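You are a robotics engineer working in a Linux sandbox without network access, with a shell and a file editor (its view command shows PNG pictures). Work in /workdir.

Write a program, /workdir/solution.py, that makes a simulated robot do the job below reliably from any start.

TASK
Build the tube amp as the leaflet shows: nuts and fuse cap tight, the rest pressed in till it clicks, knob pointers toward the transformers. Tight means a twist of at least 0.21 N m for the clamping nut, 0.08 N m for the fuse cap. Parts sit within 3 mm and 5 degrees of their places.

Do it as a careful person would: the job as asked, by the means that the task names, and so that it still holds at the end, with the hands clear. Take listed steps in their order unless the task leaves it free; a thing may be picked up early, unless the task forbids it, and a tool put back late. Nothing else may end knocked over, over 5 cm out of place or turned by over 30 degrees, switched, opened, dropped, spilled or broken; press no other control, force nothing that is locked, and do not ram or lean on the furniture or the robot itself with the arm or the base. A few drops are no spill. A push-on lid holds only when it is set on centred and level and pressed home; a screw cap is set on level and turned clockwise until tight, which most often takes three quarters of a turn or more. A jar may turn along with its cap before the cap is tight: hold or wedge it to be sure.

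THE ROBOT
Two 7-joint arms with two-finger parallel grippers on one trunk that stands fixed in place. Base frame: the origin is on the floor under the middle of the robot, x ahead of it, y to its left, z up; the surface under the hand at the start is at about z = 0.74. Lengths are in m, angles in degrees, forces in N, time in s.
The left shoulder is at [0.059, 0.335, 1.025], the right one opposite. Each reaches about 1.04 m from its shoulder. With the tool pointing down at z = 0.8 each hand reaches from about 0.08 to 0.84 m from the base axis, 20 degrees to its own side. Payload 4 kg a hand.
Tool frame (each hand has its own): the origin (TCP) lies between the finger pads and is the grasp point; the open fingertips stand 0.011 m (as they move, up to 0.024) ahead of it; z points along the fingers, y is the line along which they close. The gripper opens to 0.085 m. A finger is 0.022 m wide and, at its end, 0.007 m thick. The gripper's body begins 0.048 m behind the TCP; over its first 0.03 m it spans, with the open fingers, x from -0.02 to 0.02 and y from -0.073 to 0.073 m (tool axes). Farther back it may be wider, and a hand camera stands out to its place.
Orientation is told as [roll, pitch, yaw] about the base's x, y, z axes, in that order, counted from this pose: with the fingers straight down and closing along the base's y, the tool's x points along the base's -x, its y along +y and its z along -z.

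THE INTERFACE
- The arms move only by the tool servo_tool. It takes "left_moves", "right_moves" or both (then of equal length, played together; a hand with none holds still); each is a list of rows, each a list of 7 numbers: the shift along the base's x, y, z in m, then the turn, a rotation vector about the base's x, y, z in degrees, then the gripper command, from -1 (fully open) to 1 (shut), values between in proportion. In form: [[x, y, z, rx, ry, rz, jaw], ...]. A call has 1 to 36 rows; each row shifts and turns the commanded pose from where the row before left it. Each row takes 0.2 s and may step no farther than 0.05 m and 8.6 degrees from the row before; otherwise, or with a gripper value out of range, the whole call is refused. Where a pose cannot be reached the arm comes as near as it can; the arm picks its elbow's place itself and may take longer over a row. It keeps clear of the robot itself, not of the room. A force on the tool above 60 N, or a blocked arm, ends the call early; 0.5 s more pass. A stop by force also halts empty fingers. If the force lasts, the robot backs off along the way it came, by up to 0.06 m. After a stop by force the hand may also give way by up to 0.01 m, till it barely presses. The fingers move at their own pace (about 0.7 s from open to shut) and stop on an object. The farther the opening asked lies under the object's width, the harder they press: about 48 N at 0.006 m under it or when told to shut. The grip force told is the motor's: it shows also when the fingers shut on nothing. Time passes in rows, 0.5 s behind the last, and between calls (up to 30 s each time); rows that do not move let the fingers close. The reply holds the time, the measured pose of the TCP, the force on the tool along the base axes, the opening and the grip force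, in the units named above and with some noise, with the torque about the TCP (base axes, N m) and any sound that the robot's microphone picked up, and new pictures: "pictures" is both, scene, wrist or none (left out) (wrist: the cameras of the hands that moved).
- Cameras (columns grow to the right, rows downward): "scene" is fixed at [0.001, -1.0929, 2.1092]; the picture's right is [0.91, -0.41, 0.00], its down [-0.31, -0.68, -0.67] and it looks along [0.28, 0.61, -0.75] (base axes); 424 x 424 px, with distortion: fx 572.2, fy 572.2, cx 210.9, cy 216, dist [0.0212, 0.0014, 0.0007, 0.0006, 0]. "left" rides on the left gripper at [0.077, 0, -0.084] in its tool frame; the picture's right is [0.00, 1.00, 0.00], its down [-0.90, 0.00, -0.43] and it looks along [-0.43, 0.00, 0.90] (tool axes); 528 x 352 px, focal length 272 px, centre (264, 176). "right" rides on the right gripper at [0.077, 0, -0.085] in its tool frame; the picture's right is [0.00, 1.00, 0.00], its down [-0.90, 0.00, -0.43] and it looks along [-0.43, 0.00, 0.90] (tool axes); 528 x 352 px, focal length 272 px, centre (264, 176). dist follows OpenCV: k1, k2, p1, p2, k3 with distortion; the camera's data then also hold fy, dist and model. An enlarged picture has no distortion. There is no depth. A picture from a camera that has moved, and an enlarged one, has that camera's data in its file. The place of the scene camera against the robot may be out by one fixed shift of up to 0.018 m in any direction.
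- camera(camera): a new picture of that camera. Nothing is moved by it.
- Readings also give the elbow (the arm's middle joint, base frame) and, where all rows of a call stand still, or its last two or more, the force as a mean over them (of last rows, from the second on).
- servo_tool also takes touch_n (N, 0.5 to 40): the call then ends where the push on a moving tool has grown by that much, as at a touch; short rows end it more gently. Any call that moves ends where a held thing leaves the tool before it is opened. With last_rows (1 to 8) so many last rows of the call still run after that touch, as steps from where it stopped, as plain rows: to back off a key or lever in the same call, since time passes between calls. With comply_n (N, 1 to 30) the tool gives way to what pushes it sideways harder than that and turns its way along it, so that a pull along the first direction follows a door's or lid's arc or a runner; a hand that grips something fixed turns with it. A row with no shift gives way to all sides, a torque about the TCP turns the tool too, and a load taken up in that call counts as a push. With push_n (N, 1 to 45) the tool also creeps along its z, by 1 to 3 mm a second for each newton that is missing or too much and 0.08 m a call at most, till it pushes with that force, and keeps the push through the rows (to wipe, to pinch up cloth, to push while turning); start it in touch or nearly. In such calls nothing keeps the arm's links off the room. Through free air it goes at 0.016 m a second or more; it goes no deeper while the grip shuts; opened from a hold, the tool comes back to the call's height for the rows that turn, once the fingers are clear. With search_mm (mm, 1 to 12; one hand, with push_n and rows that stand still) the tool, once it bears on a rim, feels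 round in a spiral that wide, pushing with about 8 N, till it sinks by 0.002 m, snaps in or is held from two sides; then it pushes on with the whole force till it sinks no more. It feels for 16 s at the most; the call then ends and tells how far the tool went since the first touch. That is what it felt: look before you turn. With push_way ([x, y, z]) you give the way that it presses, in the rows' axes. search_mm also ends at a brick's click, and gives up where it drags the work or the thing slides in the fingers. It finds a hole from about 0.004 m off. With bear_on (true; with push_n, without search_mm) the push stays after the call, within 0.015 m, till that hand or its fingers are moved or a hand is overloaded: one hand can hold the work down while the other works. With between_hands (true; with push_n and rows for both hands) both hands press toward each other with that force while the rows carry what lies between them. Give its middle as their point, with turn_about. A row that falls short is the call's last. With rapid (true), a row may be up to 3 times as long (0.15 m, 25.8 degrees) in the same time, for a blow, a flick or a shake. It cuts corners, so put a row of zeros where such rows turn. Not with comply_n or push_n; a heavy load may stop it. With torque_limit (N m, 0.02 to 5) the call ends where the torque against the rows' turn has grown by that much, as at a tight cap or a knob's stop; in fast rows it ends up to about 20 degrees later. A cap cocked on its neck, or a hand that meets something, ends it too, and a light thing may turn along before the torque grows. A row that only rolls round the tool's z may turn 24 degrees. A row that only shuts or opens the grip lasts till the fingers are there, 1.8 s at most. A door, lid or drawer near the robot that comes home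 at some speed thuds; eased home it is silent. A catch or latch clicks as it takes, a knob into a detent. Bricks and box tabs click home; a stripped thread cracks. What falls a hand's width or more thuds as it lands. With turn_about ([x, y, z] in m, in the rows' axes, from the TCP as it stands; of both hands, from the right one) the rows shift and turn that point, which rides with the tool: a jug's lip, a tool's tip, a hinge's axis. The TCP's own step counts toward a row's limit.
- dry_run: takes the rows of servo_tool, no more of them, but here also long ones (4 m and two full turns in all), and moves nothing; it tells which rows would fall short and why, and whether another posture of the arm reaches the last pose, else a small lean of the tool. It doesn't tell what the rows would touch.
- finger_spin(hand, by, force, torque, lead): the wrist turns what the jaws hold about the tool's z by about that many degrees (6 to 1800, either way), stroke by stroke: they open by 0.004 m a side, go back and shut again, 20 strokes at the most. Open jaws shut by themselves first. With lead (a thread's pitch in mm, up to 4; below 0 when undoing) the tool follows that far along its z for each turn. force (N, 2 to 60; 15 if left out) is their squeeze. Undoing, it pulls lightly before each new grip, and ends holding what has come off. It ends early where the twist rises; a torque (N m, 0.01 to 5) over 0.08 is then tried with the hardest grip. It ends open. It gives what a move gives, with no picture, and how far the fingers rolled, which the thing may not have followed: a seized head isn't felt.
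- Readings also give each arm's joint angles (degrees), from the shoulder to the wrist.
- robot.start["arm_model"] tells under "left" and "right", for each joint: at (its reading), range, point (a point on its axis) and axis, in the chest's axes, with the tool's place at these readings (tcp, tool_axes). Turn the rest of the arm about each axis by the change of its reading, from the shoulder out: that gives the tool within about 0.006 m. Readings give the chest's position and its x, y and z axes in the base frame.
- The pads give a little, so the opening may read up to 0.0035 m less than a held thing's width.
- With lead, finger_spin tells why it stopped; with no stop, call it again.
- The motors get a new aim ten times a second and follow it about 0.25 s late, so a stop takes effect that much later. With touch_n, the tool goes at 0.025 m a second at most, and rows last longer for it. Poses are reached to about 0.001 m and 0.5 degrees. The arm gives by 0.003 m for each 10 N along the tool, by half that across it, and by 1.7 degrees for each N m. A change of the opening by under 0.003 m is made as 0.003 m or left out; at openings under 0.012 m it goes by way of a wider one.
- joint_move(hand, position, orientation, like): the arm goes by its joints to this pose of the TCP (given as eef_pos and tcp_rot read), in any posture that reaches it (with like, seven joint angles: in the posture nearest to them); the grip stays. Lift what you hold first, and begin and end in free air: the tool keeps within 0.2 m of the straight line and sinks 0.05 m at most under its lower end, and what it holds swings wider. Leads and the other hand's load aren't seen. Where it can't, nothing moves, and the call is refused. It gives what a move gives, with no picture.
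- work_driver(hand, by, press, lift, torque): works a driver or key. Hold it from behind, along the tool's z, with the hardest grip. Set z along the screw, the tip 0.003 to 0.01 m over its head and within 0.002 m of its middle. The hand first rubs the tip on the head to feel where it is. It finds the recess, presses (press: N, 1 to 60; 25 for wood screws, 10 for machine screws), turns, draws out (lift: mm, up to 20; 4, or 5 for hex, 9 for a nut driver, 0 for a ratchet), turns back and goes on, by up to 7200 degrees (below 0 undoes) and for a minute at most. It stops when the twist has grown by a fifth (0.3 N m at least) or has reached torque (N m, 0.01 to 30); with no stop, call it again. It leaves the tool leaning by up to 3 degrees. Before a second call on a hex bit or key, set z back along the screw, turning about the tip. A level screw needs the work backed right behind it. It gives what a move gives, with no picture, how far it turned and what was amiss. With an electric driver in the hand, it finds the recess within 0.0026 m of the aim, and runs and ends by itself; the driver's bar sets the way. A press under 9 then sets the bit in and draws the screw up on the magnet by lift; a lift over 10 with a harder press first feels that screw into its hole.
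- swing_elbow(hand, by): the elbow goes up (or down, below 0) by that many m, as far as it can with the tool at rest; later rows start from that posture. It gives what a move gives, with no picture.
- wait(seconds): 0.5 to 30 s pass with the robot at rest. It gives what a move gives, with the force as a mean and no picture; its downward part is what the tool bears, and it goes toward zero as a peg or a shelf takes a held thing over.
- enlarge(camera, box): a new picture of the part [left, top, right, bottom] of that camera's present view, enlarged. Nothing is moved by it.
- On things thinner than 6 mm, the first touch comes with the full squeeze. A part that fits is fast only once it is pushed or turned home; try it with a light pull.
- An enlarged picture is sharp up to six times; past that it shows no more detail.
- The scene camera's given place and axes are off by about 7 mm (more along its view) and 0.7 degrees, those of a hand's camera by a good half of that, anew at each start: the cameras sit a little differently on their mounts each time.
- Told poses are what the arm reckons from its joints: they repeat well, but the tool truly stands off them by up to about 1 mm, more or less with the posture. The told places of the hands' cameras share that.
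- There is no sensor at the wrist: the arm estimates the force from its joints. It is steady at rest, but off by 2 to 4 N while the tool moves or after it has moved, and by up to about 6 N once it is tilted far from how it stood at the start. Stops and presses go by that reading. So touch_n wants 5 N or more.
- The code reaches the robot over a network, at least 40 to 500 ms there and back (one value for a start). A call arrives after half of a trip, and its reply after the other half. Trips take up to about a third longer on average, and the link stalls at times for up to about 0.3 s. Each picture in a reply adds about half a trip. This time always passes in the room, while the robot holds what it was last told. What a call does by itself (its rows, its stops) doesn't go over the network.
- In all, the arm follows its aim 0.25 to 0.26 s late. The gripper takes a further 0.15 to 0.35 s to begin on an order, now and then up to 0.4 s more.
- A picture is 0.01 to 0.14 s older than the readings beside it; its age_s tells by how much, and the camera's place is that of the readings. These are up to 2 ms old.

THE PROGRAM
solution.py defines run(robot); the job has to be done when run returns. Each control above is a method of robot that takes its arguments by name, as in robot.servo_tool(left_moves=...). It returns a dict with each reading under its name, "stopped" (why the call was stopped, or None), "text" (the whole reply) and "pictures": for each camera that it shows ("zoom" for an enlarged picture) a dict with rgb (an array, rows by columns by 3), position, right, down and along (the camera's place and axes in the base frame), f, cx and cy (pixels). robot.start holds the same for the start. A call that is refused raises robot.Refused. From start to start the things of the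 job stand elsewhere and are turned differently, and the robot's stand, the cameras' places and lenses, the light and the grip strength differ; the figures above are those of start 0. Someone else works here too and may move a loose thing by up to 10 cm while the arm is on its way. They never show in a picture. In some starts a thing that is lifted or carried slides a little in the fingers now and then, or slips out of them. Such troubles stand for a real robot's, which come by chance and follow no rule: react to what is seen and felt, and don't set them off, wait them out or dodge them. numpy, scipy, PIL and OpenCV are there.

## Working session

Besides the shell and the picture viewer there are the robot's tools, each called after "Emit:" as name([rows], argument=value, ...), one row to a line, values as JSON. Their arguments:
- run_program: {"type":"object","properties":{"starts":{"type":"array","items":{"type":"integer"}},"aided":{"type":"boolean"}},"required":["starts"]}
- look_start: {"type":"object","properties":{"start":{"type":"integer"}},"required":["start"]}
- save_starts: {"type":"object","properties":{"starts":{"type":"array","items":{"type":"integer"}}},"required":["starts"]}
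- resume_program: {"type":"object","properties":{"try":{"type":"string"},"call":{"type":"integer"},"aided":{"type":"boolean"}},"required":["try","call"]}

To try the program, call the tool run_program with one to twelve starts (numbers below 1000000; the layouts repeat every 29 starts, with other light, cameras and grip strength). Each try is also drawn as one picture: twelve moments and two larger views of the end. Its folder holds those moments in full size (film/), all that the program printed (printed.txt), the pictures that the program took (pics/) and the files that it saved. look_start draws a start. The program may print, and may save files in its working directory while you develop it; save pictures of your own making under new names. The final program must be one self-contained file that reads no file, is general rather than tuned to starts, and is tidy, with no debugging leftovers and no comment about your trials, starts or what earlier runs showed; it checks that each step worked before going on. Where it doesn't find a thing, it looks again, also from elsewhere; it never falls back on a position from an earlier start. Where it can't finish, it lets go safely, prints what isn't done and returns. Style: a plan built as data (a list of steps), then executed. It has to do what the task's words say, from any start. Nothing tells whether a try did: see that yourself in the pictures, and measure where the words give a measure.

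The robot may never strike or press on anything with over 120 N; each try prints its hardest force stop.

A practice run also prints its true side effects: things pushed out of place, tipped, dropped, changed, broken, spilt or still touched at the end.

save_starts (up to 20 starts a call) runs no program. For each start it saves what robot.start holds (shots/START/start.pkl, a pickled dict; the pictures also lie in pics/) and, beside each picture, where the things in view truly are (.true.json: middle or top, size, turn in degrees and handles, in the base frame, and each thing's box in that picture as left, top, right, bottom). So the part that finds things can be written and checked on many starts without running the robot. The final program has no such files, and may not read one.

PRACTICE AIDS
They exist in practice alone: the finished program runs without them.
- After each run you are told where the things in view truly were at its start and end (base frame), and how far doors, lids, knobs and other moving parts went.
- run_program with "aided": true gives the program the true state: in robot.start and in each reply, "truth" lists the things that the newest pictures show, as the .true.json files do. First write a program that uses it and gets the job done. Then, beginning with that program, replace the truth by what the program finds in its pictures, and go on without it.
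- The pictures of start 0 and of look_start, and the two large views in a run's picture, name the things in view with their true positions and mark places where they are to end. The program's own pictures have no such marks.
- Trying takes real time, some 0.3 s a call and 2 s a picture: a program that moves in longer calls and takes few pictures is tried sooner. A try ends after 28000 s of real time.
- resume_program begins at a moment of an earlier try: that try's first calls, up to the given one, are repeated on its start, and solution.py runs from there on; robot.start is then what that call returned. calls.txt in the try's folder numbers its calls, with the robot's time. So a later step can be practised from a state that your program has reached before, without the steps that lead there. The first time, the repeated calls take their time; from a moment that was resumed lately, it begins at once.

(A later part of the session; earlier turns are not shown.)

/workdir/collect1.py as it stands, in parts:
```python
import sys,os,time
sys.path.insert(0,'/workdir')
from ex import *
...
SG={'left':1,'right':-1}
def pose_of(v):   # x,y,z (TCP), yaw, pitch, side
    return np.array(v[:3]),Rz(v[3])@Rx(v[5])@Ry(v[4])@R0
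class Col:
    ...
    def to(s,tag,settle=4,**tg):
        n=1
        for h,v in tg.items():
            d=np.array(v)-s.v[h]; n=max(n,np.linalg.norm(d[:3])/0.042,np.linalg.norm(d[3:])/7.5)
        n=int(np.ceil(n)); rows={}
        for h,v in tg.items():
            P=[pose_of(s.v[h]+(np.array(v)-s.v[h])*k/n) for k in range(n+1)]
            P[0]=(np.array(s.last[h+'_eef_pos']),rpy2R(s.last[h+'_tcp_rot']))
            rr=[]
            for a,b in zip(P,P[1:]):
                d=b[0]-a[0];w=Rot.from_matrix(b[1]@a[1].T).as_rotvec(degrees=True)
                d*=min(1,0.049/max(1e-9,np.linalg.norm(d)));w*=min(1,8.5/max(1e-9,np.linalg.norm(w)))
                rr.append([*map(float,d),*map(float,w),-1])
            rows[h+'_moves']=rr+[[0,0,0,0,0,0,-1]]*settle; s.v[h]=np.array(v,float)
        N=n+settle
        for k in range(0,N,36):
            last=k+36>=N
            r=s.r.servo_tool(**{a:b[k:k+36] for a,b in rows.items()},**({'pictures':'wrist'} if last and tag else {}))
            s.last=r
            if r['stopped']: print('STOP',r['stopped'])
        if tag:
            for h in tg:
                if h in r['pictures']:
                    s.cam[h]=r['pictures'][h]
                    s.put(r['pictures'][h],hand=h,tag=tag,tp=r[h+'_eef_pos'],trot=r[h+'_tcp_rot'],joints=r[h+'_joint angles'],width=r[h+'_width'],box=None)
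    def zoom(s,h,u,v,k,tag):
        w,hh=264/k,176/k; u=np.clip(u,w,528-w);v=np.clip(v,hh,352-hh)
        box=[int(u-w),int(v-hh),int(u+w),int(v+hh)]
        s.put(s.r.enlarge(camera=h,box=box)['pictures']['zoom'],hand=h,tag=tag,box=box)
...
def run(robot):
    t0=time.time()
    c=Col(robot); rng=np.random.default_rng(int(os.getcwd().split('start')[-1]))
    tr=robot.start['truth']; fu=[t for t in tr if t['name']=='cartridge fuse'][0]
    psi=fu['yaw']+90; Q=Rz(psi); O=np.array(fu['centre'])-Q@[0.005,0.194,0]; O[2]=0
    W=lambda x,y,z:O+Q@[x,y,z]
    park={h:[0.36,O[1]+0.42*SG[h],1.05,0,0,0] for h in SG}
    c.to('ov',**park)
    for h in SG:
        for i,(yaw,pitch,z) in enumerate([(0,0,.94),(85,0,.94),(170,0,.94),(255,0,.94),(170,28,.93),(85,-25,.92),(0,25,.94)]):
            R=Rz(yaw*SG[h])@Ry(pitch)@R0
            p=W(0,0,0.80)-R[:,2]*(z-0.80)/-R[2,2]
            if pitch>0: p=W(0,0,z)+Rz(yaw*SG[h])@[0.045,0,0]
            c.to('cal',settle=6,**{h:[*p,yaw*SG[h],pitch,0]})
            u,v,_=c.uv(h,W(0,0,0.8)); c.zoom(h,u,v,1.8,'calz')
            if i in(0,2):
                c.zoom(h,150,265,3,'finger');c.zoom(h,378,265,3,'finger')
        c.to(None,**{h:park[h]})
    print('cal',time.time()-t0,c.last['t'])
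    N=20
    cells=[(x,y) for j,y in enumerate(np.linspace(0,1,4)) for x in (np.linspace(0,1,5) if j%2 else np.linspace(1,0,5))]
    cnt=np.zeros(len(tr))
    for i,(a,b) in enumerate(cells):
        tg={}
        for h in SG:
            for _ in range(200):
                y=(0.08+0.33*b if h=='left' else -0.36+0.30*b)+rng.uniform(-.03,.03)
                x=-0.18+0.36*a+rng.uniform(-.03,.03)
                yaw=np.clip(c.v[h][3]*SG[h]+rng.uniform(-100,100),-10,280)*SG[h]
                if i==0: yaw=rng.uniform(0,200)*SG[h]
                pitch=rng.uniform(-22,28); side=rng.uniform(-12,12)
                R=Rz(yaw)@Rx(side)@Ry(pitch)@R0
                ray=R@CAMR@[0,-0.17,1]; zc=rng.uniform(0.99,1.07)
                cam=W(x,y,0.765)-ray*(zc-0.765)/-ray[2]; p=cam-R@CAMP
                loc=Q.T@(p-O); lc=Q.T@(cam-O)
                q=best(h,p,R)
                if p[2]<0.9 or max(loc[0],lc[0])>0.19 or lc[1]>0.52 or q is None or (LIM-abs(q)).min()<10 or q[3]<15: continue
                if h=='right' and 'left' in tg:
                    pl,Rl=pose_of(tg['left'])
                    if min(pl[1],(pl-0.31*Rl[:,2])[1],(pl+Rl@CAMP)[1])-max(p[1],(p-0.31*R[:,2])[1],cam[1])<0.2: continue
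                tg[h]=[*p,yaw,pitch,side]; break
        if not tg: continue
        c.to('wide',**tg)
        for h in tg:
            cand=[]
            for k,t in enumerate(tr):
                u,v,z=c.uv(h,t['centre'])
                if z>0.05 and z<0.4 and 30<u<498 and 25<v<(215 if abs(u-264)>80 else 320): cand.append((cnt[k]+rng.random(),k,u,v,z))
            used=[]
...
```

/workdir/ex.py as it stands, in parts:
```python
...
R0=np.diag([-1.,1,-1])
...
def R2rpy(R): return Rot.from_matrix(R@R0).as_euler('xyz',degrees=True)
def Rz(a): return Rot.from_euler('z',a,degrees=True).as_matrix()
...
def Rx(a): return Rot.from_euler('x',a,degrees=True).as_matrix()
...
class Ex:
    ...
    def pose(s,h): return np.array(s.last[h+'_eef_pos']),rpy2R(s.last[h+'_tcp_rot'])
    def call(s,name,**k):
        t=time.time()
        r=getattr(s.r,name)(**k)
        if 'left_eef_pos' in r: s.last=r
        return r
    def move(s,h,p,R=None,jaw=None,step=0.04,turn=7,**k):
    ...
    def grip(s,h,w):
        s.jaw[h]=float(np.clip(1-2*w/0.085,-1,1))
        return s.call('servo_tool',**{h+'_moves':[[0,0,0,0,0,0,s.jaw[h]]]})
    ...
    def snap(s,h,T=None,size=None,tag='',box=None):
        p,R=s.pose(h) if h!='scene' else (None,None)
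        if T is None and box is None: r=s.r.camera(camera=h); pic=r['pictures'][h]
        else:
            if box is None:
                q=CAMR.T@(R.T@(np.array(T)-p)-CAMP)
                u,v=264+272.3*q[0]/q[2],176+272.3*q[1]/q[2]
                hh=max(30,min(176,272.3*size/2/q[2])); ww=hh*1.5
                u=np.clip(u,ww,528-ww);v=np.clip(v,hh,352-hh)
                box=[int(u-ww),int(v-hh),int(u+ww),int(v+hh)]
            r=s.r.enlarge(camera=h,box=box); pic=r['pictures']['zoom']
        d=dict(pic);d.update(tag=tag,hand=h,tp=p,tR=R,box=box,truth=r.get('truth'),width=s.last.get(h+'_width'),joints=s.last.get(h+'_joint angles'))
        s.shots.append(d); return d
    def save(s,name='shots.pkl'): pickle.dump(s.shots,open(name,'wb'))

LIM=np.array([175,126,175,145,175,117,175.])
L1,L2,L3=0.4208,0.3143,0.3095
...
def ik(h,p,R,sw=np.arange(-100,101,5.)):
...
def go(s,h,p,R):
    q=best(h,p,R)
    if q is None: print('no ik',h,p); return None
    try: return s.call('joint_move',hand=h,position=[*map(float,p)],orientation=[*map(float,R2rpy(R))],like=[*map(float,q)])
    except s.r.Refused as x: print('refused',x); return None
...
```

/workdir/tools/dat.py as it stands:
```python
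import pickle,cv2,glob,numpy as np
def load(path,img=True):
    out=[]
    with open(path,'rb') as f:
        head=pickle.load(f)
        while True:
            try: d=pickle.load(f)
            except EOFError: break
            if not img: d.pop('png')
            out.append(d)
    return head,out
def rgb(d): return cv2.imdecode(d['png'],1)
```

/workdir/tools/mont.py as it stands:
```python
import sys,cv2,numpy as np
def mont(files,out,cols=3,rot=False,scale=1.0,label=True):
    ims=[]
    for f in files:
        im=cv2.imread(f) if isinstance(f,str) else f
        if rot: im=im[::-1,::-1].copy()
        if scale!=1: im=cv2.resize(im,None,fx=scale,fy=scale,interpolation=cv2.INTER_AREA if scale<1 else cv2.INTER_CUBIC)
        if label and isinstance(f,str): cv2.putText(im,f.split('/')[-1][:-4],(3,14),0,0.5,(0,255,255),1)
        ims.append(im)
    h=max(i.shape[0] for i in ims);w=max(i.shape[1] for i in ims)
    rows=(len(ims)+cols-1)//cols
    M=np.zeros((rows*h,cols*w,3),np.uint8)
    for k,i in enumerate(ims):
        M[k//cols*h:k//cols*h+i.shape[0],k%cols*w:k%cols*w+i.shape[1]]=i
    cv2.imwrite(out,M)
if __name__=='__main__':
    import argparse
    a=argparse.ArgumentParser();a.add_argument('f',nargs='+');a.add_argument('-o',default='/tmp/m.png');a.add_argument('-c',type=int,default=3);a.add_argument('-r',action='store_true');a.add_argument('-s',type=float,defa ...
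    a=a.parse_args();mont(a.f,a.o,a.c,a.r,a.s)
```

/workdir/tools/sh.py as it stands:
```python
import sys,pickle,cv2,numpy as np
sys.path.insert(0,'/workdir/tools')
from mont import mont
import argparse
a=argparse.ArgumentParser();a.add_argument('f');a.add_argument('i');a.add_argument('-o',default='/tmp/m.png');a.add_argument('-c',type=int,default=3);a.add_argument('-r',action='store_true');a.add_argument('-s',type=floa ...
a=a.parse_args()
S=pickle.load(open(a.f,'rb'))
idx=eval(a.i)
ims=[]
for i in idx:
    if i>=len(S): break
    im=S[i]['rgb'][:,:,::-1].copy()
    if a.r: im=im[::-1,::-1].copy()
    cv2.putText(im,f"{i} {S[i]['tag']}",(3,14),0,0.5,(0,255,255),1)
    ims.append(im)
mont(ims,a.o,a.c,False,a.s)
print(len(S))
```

View /tmp/m.png

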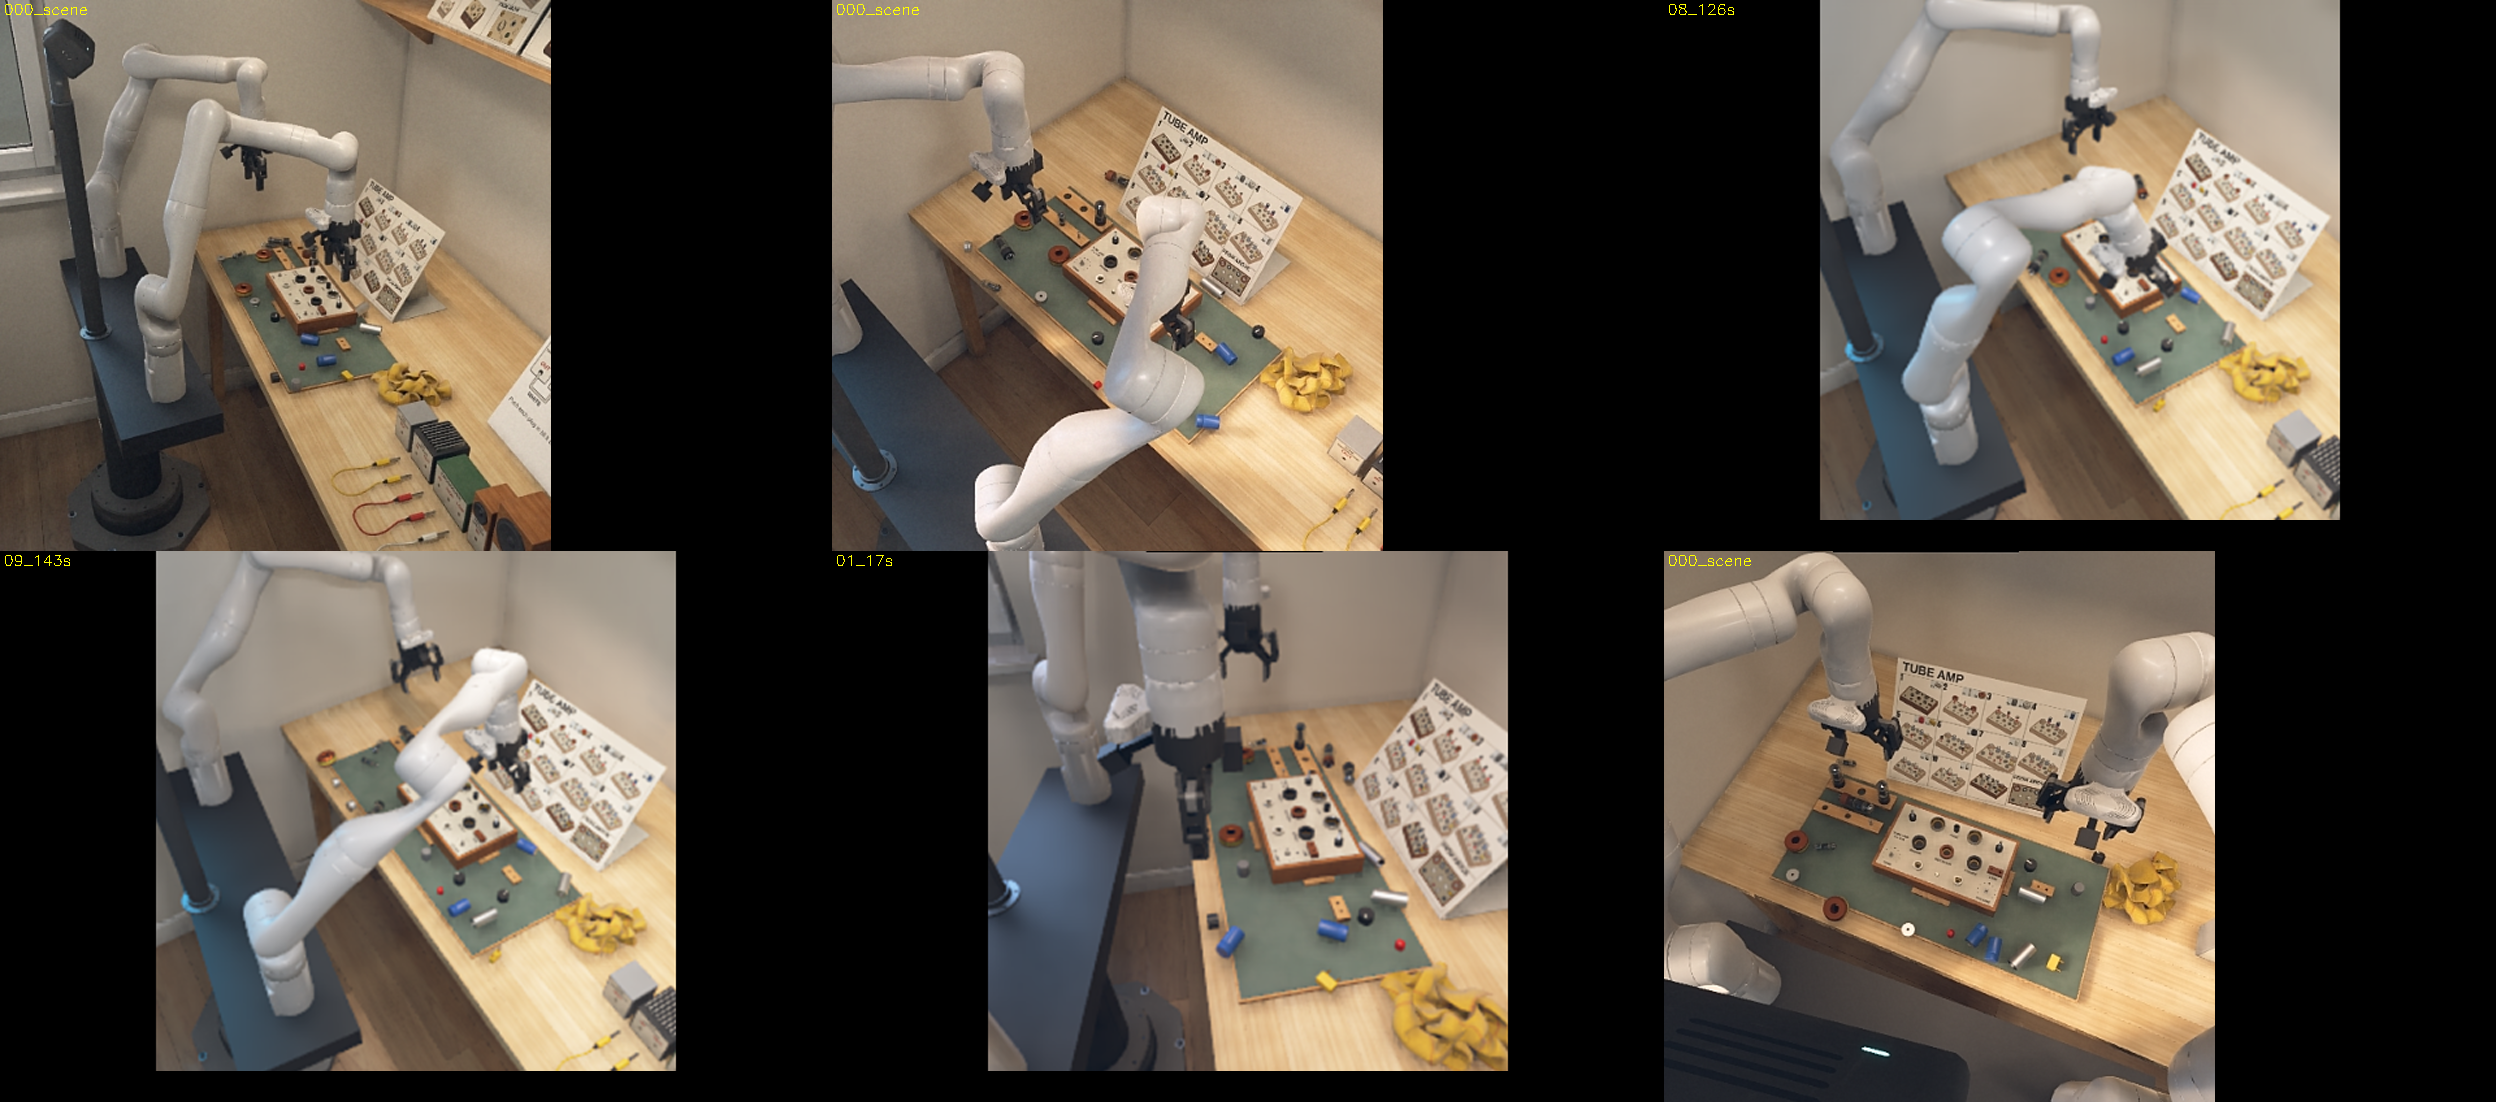

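```bash
cd /workdir; cat >> tools/dat.py <<'EOF'
import json,sys
sys.path.insert(0,'/workdir')
from ex import Rz,Rx,Ry
def truth(st):
    return json.load(open(f'/workdir/shots/{st%29}/pics/000_scene.true.json'))['things']
def frame0(st):
    fu=[t for t in truth(st) if t['name']=='cartridge fuse'][0]
    Q=Rz(fu['yaw']+90); O=np.array(fu['centre'])-Q@[0.0165,0.200,0]; O[2]=0
    return O,Q
def camR(d):
    U,_,V=np.linalg.svd(np.array([d['right'],d['down'],d['along']]).T); return U@V
def ortho(d,im,O,Q,z,x0,y0,res,n,m):
    R=camR(d); p=np.array(d['position'])
    K=np.array([[d['f'],0,d['cx']-.5],[0,d['f'],d['cy']-.5],[0,0,1]])
    H=K@R.T@np.c_[Q@[0,-res,0],Q@[-res,0,0],O+Q@[x0,y0,z]-p]
    return cv2.warpPerspective(im,H,(n,m),flags=cv2.WARP_INVERSE_MAP|cv2.INTER_LINEAR),H
EOF
python3 - <<'EOF'
import sys;sys.path+=['/workdir','/workdir/tools']
from dat import *
np.set_printoptions(precision=3,suppress=True,linewidth=200)
F=np.array([[*frame0(i)[0][:2],np.degrees(np.arctan2(frame0(i)[1][1,0],frame0(i)[1][0,0]))] for i in range(29)])
print(F.min(0),F.max(0)); print([tuple(f.round(2).tolist()) for f in F])
import collections
B=collections.defaultdict(list)
for i in range(29):
    O,Q=frame0(i)
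    for t in truth(i): B[t['name']].append(Q.T@(t['centre']-O))
for k,v in B.items(): print(k,np.min(v,0),np.max(v,0))
ims=[]
for st in (4,14,6,21):
    s=pickle.load(open(f'shots/{st}/start.pkl','rb'));d=s['pictures']['scene'];O,Q=frame0(st)
    o,_=ortho(d,d['rgb'],O,Q,0.74,0.6,0.8,0.002,800,500)
    o=o.copy()
    for x in np.arange(-0.3,0.6,0.1): cv2.putText(o,f'-{x:.1f}'.replace('--','-m'),(0,int((0.6-x)/.002)+4),0,0.4,(255,255,0),1)
    for y in np.arange(-0.7,0.8,0.1): cv2.putText(o,f'|{y:.1f}',(int((0.8-y)/.002)-2,250 if 0 else 12),0,0.4,(255,255,0),1)
    o[::50,:]=o[::50,:]//2+127;o[:,::50]=o[:,::50]//2+127
    ims.append(o[:,:,::-1])
cv2.imwrite('/tmp/m.png',np.vstack([np.hstack(ims[:2]),np.hstack(ims[2:])]))
EOF
```

```text
[ 0.441 -0.117 -6.   ] [0.636 0.132 7.   ]
[(0.6, -0.04, 6.0), (0.55, 0.13, 7.0), (0.52, -0.05, 5.0), (0.55, 0.0, 6.0), (0.45, 0.05, -3.0), (0.53, 0.02, -5.0), (0.64, -0.03, 2.0), (0.53, -0.03, -6.0), (0.49, 0.03, 4.0), (0.47, 0.0, 3.0), (0.52, -0.04, 5.0), (0.54, -0.08, -6.0), (0.55, 0.12, 7.0), (0.55, -0.12, -4.0), (0.44, -0.08, 2.0), (0.53, -0.02, -4.0), (0.53, -0.04, -3.0), (0.49, 0.08, 3.0), (0.57, 0.04, -5.0), (0.54, -0.0, -2.0), (0.45, 0.0, -4.0), (0.46, -0.06, -5.0), (0.49, -0.05, -6.0), (0.5, -0.04, -6.0), (0.5, -0.03, -2.0), (0.47, 0.05, -2.0), (0.44, 0.08, -2.0), (0.56, -0.07, -4.0), (0.51, 0.09, 4.0)]
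ring transformer [-0.205  0.001  0.761] [-0.042  0.375  0.765]
cartridge fuse [0.016 0.2   0.768] [0.017 0.2   0.768]
clamping nut [-0.21  -0.009  0.748] [-0.029  0.379  0.76 ]
can capacitor [-0.189 -0.389  0.754] [ 0.205 -0.049  0.776]
power tube [-0.18   0.01   0.754] [0.249 0.42  0.795]
small tube [-0.229  0.237  0.75 ] [0.179 0.473 0.784]
tube shield [-0.178 -0.447  0.753] [ 0.176 -0.014  0.766]
pointer knob [-0.214 -0.383  0.754] [ 0.144 -0.016  0.762]
rectifier tube [-0.131  0.23   0.757] [0.253 0.402 0.802]
fuse cap [-0.156 -0.126  0.765] [-0.156 -0.126  0.765]
```

View /tmp/m.png

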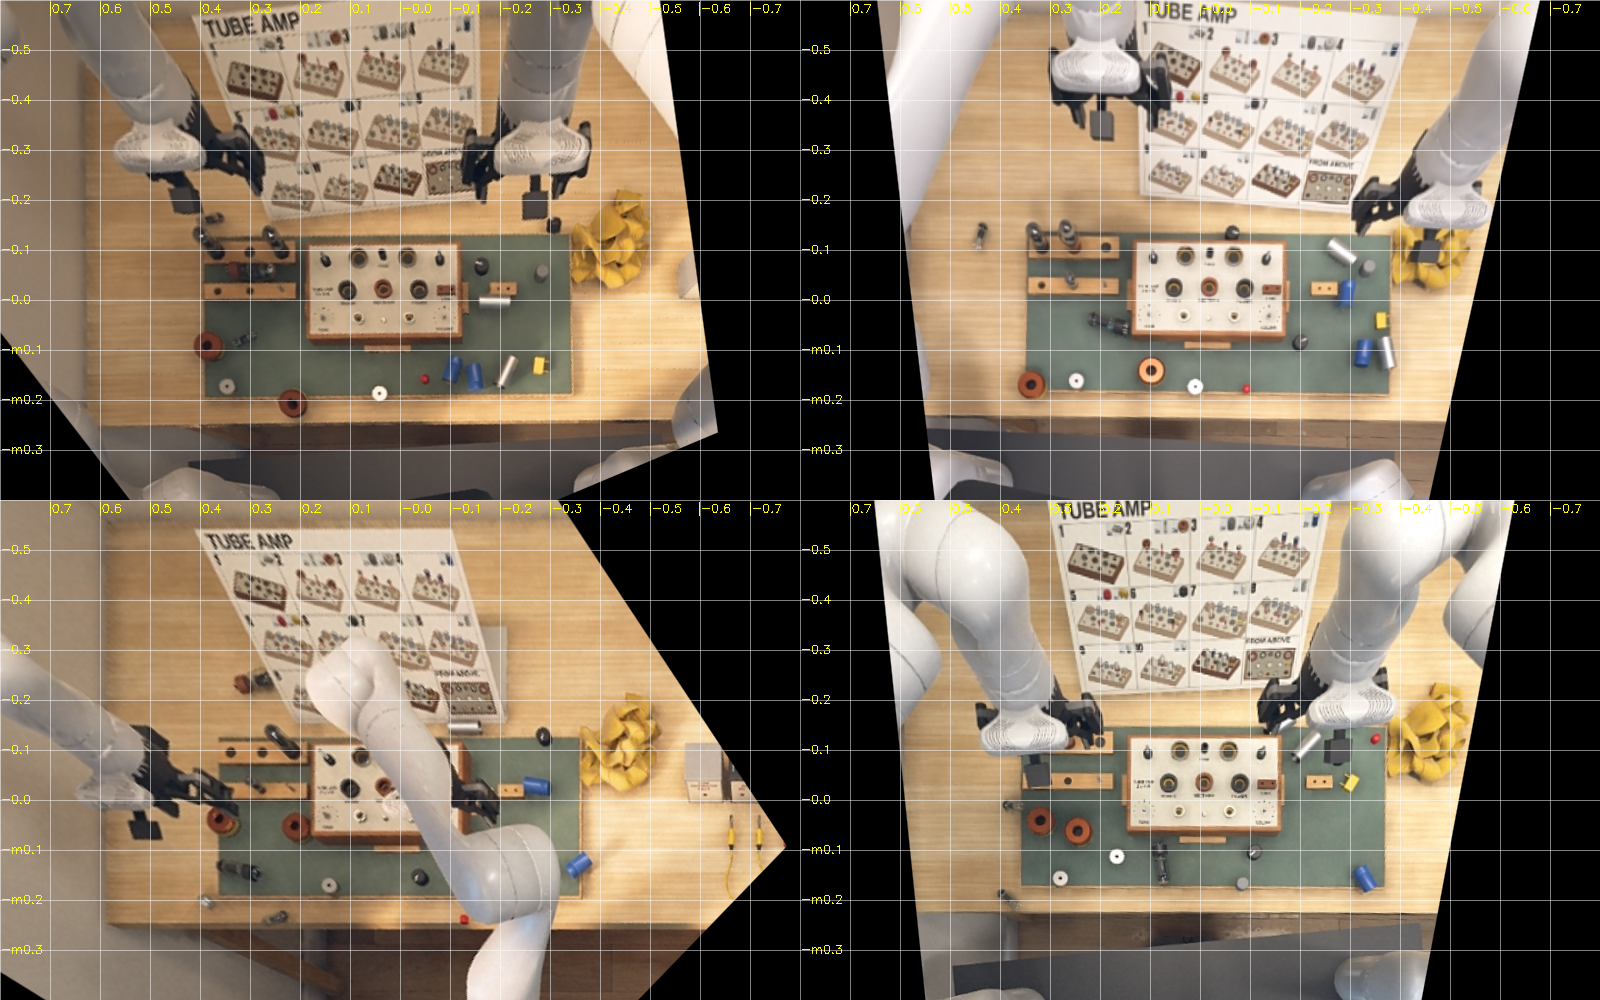

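```bash
cd /workdir; cat > solution.py <<'EOF'
import sys,os,time
sys.path.insert(0,'/workdir')
from ex import *
def run(robot):
    e=Ex(robot); log=[]
    def rec(tag,r): log.append((tag,r['t'],r['left_joint angles'],r['right_joint angles'],r['left_eef_pos'],r['left_tcp_rot'],r['right_eef_pos'],r['right_tcp_rot']))
    rec('start',robot.start)
    r=robot.dry_run(left_moves=[[0.05,0,0,0,0,90,-1],[0.5,0,0,0,0,0,-1]]);print(r.keys());print(r['text'])
    r=robot.dry_run(left_moves=[[0.05,0,0,0,0,90,-1]]);print(r['text'])
    h='right'
    rec('jm',e.go('left',[0.4,0.25,1.05],Rz(170)@R0))
    rec('jm',e.go(h,[0.5,-0.25,1.0],Rz(-170)@R0))
    for k in range(3): rec('still',e.call('servo_tool',right_moves=[[0,0,0,0,0,0,-1]]*10))
    r=e.call('swing_elbow',hand=h,by=-0.04);rec('swing',r);print(r['text'][:200])
    for k in range(2): rec('still',e.call('servo_tool',right_moves=[[0,0,0,0,0,0,-1]]*10))
    for d in [(0,0,-0.01,0,0,0),(0,0,0.01,0,0,0)]*2+[(0.01,0,0,0,0,0),(0,0.015,0,0,0,0),(-0.01,0,0,0,0,0),(0,-0.015,0,0,0,0)]*2+[(0,0,0,0,0,8),(0,0,0,0,0,-8),(0,0,0,0,0,-8),(0,0,0,0,0,8),(0,0,0,4,0,0),(0,0,0,0,4,0),(0,0,0,-4,0,0),(0,0,0,0,-4,0)]:
        rec(d,e.call('servo_tool',right_moves=[[*d,-1]]*10+[[0,0,0,0,0,0,-1]]*2))
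    r=e.call('swing_elbow',hand=h,by=0.2);rec('swing',r);print(r['text'][:200])
    # settling
    for n in (0,):
        r=e.call('servo_tool',right_moves=[[0,0.04,0,0,0,0,-1]]*3); print(r['t'],r['right_eef_pos'],r['right_tcp_rot'])
        for k in range(4):
            r=e.call('wait',seconds=0.5); print(r['t'],r['right_eef_pos'],r['right_tcp_rot'],r['right_force'])
    # gripper portraits
    rec('jm',e.go('left',[0.5,0.12,1.05],Rz(90)@R0))
    Rr=Rx(64.6)@Rz(-90)@R0
    rec('jm',e.go('right',[0.5,-0.10,1.10],Rr))
    for yaw in (90,180):
        e.move('left',[0.5,0.12,1.05],Rz(yaw)@R0)
        for w in (0.085,0.06,0.04,0.02,0):
            r=e.grip('left',w); r=e.call('wait',seconds=0.5); print(w,r['left_width'],r['left_gripper_force'],r['t'])
            if w in (0.085,0.04,0):
                d=e.snap('right',box=[144,60,384,220],tag=f'g{yaw} {w}'); d['other']=e.pose('left')
        d=e.snap('right',tag=f'g{yaw}'); d['other']=e.pose('left')
    e.save(); pickle.dump(log,open('log.pkl','wb'))
    for l in log: print(l[0],l[1],l[3])
EOF
```

```text
(no output)
```

Emit:
run_program(starts=[1])

```text
start 1: the program ran to its end; ended at 140 s after 68 calls; force stops 0; side effects: none; picture: runs/008_start1/film.png
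truly, at the start (base frame, m): ring transformer middle [0.446, 0.436, 0.765], turned -83.0 degrees; ring transformer middle [0.4, 0.116, 0.765], turned 148.0 degrees; cartridge fuse middle [0.538, 0.333, 0.768], turned -83.0 degrees; clamping nut middle [0.344, 0.45, 0.76], turned 115.0 degrees; can capacitor middle [0.564, -0.139, 0.766], turned 65.0 degrees; power tube middle [0.598, 0.465, 0.795], turned -83.0 degrees; small tube middle [0.403, 0.506, 0.75], turned 73.0 degrees; tube shield middle [0.675, 0.036, 0.766], turned -155.0 degrees; pointer knob middle [0.36, -0.095, 0.754], turned 96.0 degrees; clamping nut middle [0.328, 0.187, 0.754], turned 99.0 degrees; can capacitor middle [0.39, -0.149, 0.766], turned -39.0 degrees; power tube middle [0.707, 0.341, 0.755], turned 167.0 degrees; small tube middle [0.49, 0.524, 0.75], turned -62.0 degrees; tube shield middle [0.679, -0.076, 0.766], turned -105.0 degrees; pointer knob middle [0.628, -0.11, 0.762], turned 160.0 degrees; rectifier tube middle [0.673, 0.429, 0.757], turned -13.0 degrees
truly, at the end (base frame, m): ring transformer middle [0.446, 0.436, 0.765], turned -83.0 degrees; ring transformer middle [0.4, 0.116, 0.765], turned 148.0 degrees; cartridge fuse middle [0.538, 0.333, 0.768], turned -83.0 degrees; clamping nut middle [0.344, 0.45, 0.76], turned 115.0 degrees; can capacitor middle [0.564, -0.139, 0.766], turned 65.0 degrees; power tube middle [0.598, 0.465, 0.795], turned -83.0 degrees; small tube middle [0.403, 0.506, 0.75], turned 73.0 degrees; tube shield middle [0.675, 0.036, 0.766], turned -155.0 degrees; pointer knob middle [0.36, -0.095, 0.754], turned 96.0 degrees; clamping nut middle [0.328, 0.187, 0.754], turned 99.0 degrees; can capacitor middle [0.39, -0.149, 0.766],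 turned -39.0 degrees; power tube middle [0.707, 0.341, 0.755], turned 167.0 degrees; small tube middle [0.49, 0.524, 0.75], turned -62.0 degrees; tube shield middle [0.679, -0.076, 0.766], turned -105.0 degrees; pointer knob middle [0.628, -0.11, 0.762], turned 160.0 degrees; rectifier tube middle [0.673, 0.429, 0.757], turned -13.0 degrees
99, 0.9997] [-8.9, 8.1, 165.5] [-0.8, 0.3, -0.7]
97.7 [0.4998, -0.1299, 0.9997] [-8.9, 8.1, 165.5] [-0.8, 0.3, -0.7]
98.7 [0.4998, -0.1299, 0.9997] [-8.9, 8.1, 165.5] [-0.8, 0.4, -0.7]
0.085 0.0852 0.1 114.9
0.06 0.0604 0.1 117.3
0.04 0.0404 0.0 119.5
0.02 0.0204 0.1 121.9
0 0.0 29.7 124.2
0.085 0.0852 0.0 130.4
0.06 0.06 0.0 132.8
0.04 0.04 0.1 135.2
0.02 0.02 0.0 137.6
0 0.0 30.9 139.8
start 0.0 [35.2, 15.8, -8.8, 85.7, 2.4, 78.7, 135.9]
jm 8.8 [35.2, 15.8, -8.8, 85.7, 2.4, 78.7, 135.9]
jm 17.0 [-12.1, 24.8, -33.0, 87.9, 13.9, 71.5, -12.8]
still 19.6 [-12.1, 24.8, -33.0, 87.9, 13.9, 71.5, -12.8]
still 22.2 [-12.1, 24.8, -33.0, 87.9, 13.9, 71.5, -12.8]
still 24.8 [-12.1, 24.8, -33.0, 87.9, 13.9, 71.5, -12.8]
swing 26.7 [-28.3, 35.5, -65.3, 87.4, 32.6, 78.2, -29.6]
still 29.2 [-28.3, 35.5, -65.3, 87.4, 32.5, 78.2, -29.6]
still 31.8 [-28.3, 35.5, -65.3, 87.4, 32.5, 78.2, -29.6]
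(0, 0, -0.01, 0, 0, 0) 34.8 [-25.7, 41.7, -59.3, 97.6, 39.3, 64.2, -35.4]
(0, 0, 0.01, 0, 0, 0) 37.8 [-28.3, 35.5, -65.3, 87.4, 32.5, 78.2, -29.6]
(0, 0, -0.01, 0, 0, 0) 40.8 [-25.7, 41.6, -59.3, 97.7, 39.3, 64.2, -35.5]
(0, 0, 0.01, 0, 0, 0) 43.8 [-28.4, 35.6, -65.6, 87.4, 32.7, 78.3, -29.8]
(0.01, 0, 0, 0, 0, 0) 46.8 [-17.8, 46.0, -59.2, 65.6, 38.2, 87.2, -23.7]
(0, 0.015, 0, 0, 0, 0) 49.8 [2.4, 50.3, -56.1, 54.1, 39.6, 91.5, -34.6]
(-0.01, 0, 0, 0, 0, 0) 52.7 [-4.1, 40.0, -60.2, 77.3, 34.2, 81.8, -44.6]
(0, -0.015, 0, 0, 0, 0) 55.7 [-28.3, 35.5, -65.3, 87.4, 32.6, 78.2, -29.6]
(0.01, 0, 0, 0, 0, 0) 58.7 [-18.0, 46.3, -60.0, 65.6, 38.7, 87.5, -24.1]
(0, 0.015, 0, 0, 0, 0) 61.7 [2.5, 50.3, -55.7, 54.2, 39.3, 91.3, -34.5]
(-0.01, 0, 0, 0, 0, 0) 64.7 [-4.5, 40.4, -61.1, 77.4, 34.9, 82.0, -45.1]
(0, -0.015, 0, 0, 0, 0) 67.7 [-28.5, 35.9, -66.1, 87.4, 33.1, 78.4, -30.1]
(0, 0, 0, 0, 0, 8) 70.6 [-32.3, 47.8, -85.8, 87.5, 47.8, 88.5, 36.9]
(0, 0, 0, 0, 0, -8) 73.6 [-28.2, 35.7, -65.5, 87.3, 32.9, 78.4, -30.0]
(0, 0, 0, 0, 0, -8) 76.6 [-18.9, 27.4, -44.2, 87.8, 19.5, 72.7, -97.9]
(0, 0, 0, 0, 0, 8) 79.6 [-28.7, 36.0, -66.4, 87.3, 33.3, 78.6, -30.2]
(0, 0, 0, 4, 0, 0) 82.6 [-56.3, 54.1, -82.5, 93.4, 17.0, 63.7, -10.4]
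(0, 0, 0, 0, 4, 0) 85.6 [-36.2, 64.7, -68.3, 63.3, 6.1, 99.9, -27.1]
(0, 0, 0, -4, 0, 0) 88.6 [-17.1, 53.2, -56.3, 57.9, 21.3, 109.3, -46.7]
(0, 0, 0, 0, -4, 0) 91.5 [-39.3, 27.7, -66.7, 98.9, 26.9, 59.3, -47.8]
swing 93.3 [-25.4, 18.9, -42.0, 99.4, 10.3, 55.2, -32.7]
jm 103.1 [-4.9, 22.6, -39.1, 94.0, 16.1, 56.7, -51.9]
jm 112.3 [-27.4, 28.9, -30.6, 97.3, -55.2, 69.9, 116.4]
```

```bash
cd /workdir; head -22 runs/008_start1/printed.txt | cut -c1-600; python3 tools/sh.py runs/008_start1/shots.pkl 'range(8)' -c 4 -s 0.8
cat > /tmp/pinv.py <<'EOF'
import sys;sys.path+=['/workdir','/workdir/tools']
from dat import *
from ex import *
np.set_printoptions(precision=1,suppress=True,linewidth=200)
def fk(q,s):
    R=np.eye(3);p=np.array([.06,.33*s,1.0247]);P=[];A=[]
    for i,(ax,l) in enumerate([((0,0,-s),0),((0,1,0),0),((0,0,s),L1),((0,1,0),0),((0,0,s),L2),((0,1,0),0),((0,0,s),L3)]):
        a=R@ax;P.append(p);A.append(a);R=Rot.from_rotvec(a*np.radians(q[i])).as_matrix()@R;p=p+R[:,2]*l
    A=np.array(A);return p,R@np.diag([-1,-1,1]),np.vstack([np.cross(A,p-np.array(P)).T,A.T])
log=pickle.load(open('runs/008_start1/log.pkl','rb'))
for a,b in zip(log,log[1:]):
    if isinstance(b[0],tuple):
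        q=np.array(a[3]);d=np.r_[b[0][:3],np.radians(b[0][3:])]/5
        for k in range(50): q=q+np.degrees(np.linalg.pinv(fk(q,-1)[2])@d)
        print(q-b[3])
EOF
python3 /tmp/pinv.py | tail -14
```

```text
dict_keys(['stopped', 'text', 'left hand would fall short', 'pictures'])
left hand would fall short: row 2 (row 2: joint 1, 6 at its end (1 is at the shoulder); short by 0.277 m and 0.0 degrees; no clear posture reaches the last pose from here)
every row is in reach
t: 26.7
left_eef_pos: [0.4, 0.2497, 1.0506]
left_tcp_rot: [0.0, 0.1, 169.9]
left_force: [0.2, 0.6, 0.1]
left_torque: [-0.05, -0.09, 0.0]
left_width: 0.0852
left_gripper_force: 0.1
left_joint angles: [
t: 93.3
left_eef_pos: [0.4, 0.2498, 1.0505]
left_tcp_rot: [0.0, 0.1, 169.9]
left_force: [1.5, 0.6, 0.3]
left_torque: [-0.1, 0.22, 0.03]
left_width: 0.0852
left_gripper_force: 0.0
left_joint angles: [-
94.5 [0.5, -0.1294, 0.9997] [-8.8, 8.1, 165.5]
95.5 [0.4998, -0.1299, 0.9997] [-8.9, 8.1, 165.5] [-0.8, 0.4, -0.7]
96.6 [0.4998, -0.1299, 0.9997] [-8.9, 8.1, 165.5] [-0.8, 0.3, -0.7]
8
[-0.2 -0.2 -0.2  0.6 -0.1 -0.3 -0.3]
[ 0.6 -0.5  0.6  0.5 -0.6 -0.5 -0.2]
[ 0.2  0.1  0.4 -0.7  0.   0.3  0.6]
[-0.5  0.4 -1.3 -0.3  1.1  0.6 -0.2]
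[ 0.4 -0.7  1.1  0.6 -1.  -0.8  0.3]
[ 0.3 -0.3  0.4  0.5 -0.3 -0.4 -0.4]
[-0.4 -0.7  0.4 -0.2 -0.9 -0.   1.1]
[ 0.2  1.  -1.1 -0.   1.3  0.2 -1.4]
[ 0.2  0.9 -0.6 -0.6  0.9  0.3 -0.9]
[ 0.  -1.3  1.5  0.3 -1.7 -0.5  1.3]
[-0.4 -0.2 -0.8 -0.  -0.2  0.1 -0.4]
[ 0.5  0.8 -0.7 -2.   0.8  1.7 -0.4]
[ 0.2 -0.3  0.9  0.3 -0.2 -0.6  0.3]
[ 0.1 -0.5 -0.4  1.4  0.2 -0.9 -0.8]
```

View /tmp/m.png

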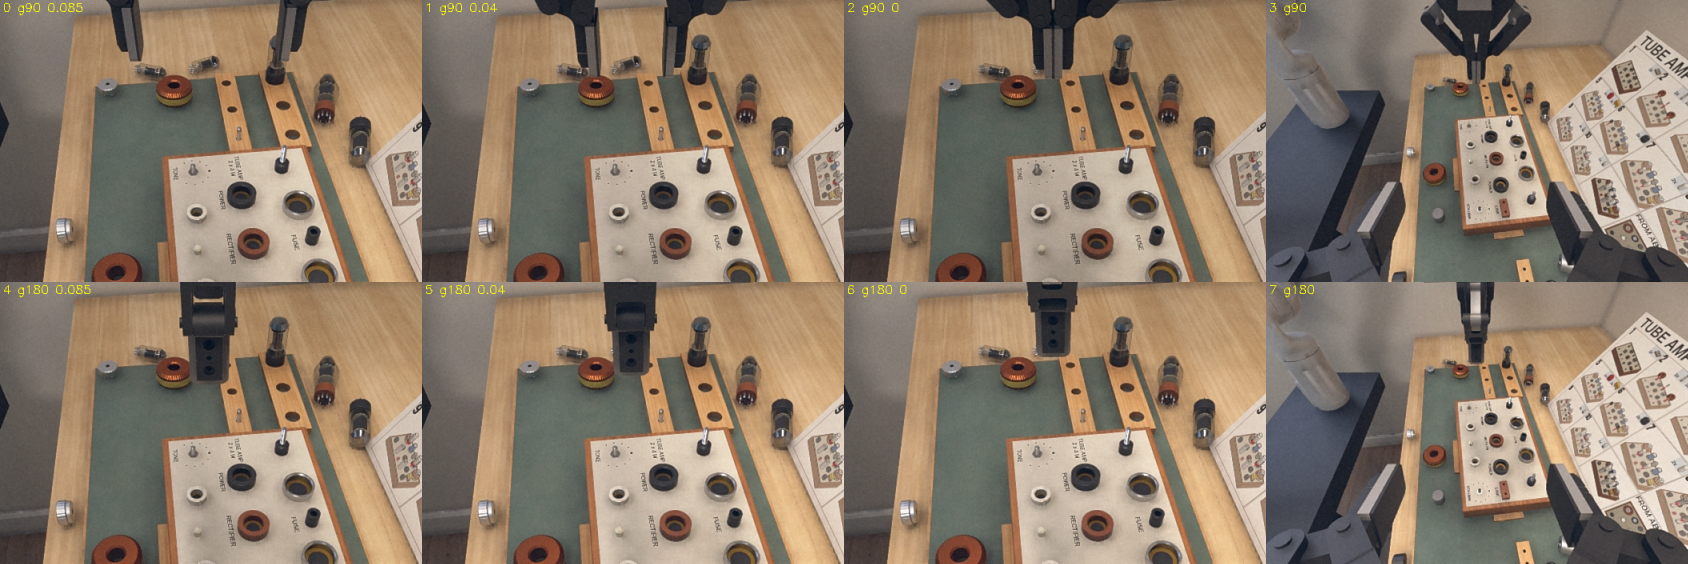

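```bash
cd /workdir; cat >> ex.py <<'EOF'
def fk(q,s):
    R=np.eye(3);p=np.array([.06,.33*s,1.0247]);P=[];A=[]
    for i,(k,sg,l) in enumerate([(2,-s,0),(1,1,0),(2,s,L1),(1,1,0),(2,s,L2),(1,1,0),(2,s,L3)]):
        P.append(p);A.append(R[:,k]*sg);a=np.radians(q[i])*sg;c,n=np.cos(a),np.sin(a)
        R=R@(np.array([[c,-n,0],[n,c,0],[0,0,1]]) if k==2 else np.array([[c,0,n],[0,1,0],[-n,0,c]]));p=p+R[:,2]*l
    A=np.array(A);P=np.array(P);return p,P,np.vstack([np.cross(A,p-P).T,A.T])
def follow(q,s,rows):
    q=np.array(q,float);out=[]
    for r in rows:
        d=np.r_[r[:3],np.radians(r[3:6])]/2
        for k in range(2):
            p,P,J=fk(q,s);q=q+np.degrees(J.T@np.linalg.solve(J@J.T+1e-5*np.eye(6),d))
        out.append((q,P[3],P[5]))
    return out
EOF
python3 - <<'EOF'
s=open('/workdir/collect1.py').read()
s=s.replace("""    def zoom(s""","""    def ok(s,h,v,O,Q):
        d=np.array(v)-s.v[h]; n=int(np.ceil(max(1,np.linalg.norm(d[:3])/0.042,np.linalg.norm(d[3:])/7.5)))
        P=[pose_of(s.v[h]+d*k/n) for k in range(n+1)]
        rows=[np.r_[b[0]-a[0],Rot.from_matrix(b[1]@a[1].T).as_rotvec(degrees=True)] for a,b in zip(P,P[1:])]
        for q,E,W in follow(s.last[h+'_joint angles'],SG[h],rows):
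            if (LIM-abs(q)).min()<6 or q[3]<14 or q[1]<6 or max((Q.T@(E-O))[1],(Q.T@(W-O))[1])>0.50 or E[1]*SG[h]<0.12: return False
        return True
    def jm(s,h,v,O,Q):
        p,R=pose_of(v);Qs,E,W,sw=ik(h,p,R)
        if not len(Qs): return False
        mg=(LIM-abs(Qs)).min(1)
        c=abs(sw-5)*.3+np.maximum(0,20-mg)*4+(Qs[:,5]<0)*100+1000*np.maximum(0,((E-O)@Q)[:,1]-0.46)
        try: s.last=s.r.joint_move(hand=h,position=[*map(float,p)],orientation=[*map(float,R2rpy(R))],like=[*map(float,Qs[c.argmin()])])
        except s.r.Refused as x: print('refused',str(x)[:80]); return False
        s.v[h]=np.array(v,float); return True
    def zoom(s""")
s=s.replace("[0.005,0.194,0]","[0.0165,0.2,0]")
s=s.replace("""park={h:[0.36,O[1]+0.42*SG[h],1.05,0,0,0] for h in SG}
    c.to('ov',**park)""","""park={'left':[0.47,min(0.36,O[1]+0.33),1.08,170,10,0],'right':[0.47,O[1]-0.40,1.08,-170,10,0]}
    for h in SG: c.jm(h,park[h],O,Q)
    c.to('ov',**park)""")
s=s.replace("[(0,0,.94),(85,0,.94),(170,0,.94),(255,0,.94),(170,28,.93),(85,-25,.92),(0,25,.94)]","[(170,0,.94),(260,0,.94),(170,28,.93),(80,0,.94),(0,0,.94),(0,-25,.92),(90,20,.94)]")
s=s.replace("""            c.to('cal',""","""            p=p+np.array([-0.03,0.03*SG[h],0])
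            if not c.ok(h,[*p,yaw*SG[h],pitch,0],O,Q): continue
            c.to('cal',""")
s=s.replace("c.to(None,**{h:park[h]})","c.to(None,**{h:park[h]}) if c.ok(h,park[h],O,Q) else c.jm(h,park[h],O,Q)")
s=s.replace("if i in(0,2):","if i in(0,1):")
s=s.replace("np.clip(c.v[h][3]*SG[h]+rng.uniform(-100,100),-10,280)*SG[h]","np.clip(c.v[h][3]*SG[h]+rng.uniform(-110,100),0,290)*SG[h]")
s=s.replace("pitch=rng.uniform(-22,28)","pitch=rng.uniform(-28,28)")
s=s.replace("                tg[h]=[*p,yaw,pitch,side]; break","                if not c.ok(h,[*p,yaw,pitch,side],O,Q): continue\n                tg[h]=[*p,yaw,pitch,side]; break")
s=s.replace("    print('cal',time.time()-t0,c.last['t'])\n","")
s=s.replace("print('STOP',r['stopped'])","print('STOP',r['stopped'][:70])")
s=s.replace("y=(0.08+0.33*b","y=(0.08+0.35*b").replace("x=-0.18+0.36*a","x=-0.18+0.38*a")
open('/workdir/collect1.py','w').write(s)
EOF
cat > solution.py <<'EOF'
import sys
sys.path.insert(0,'/workdir')
from collect1 import run
EOF
```

```text
(no output)
```

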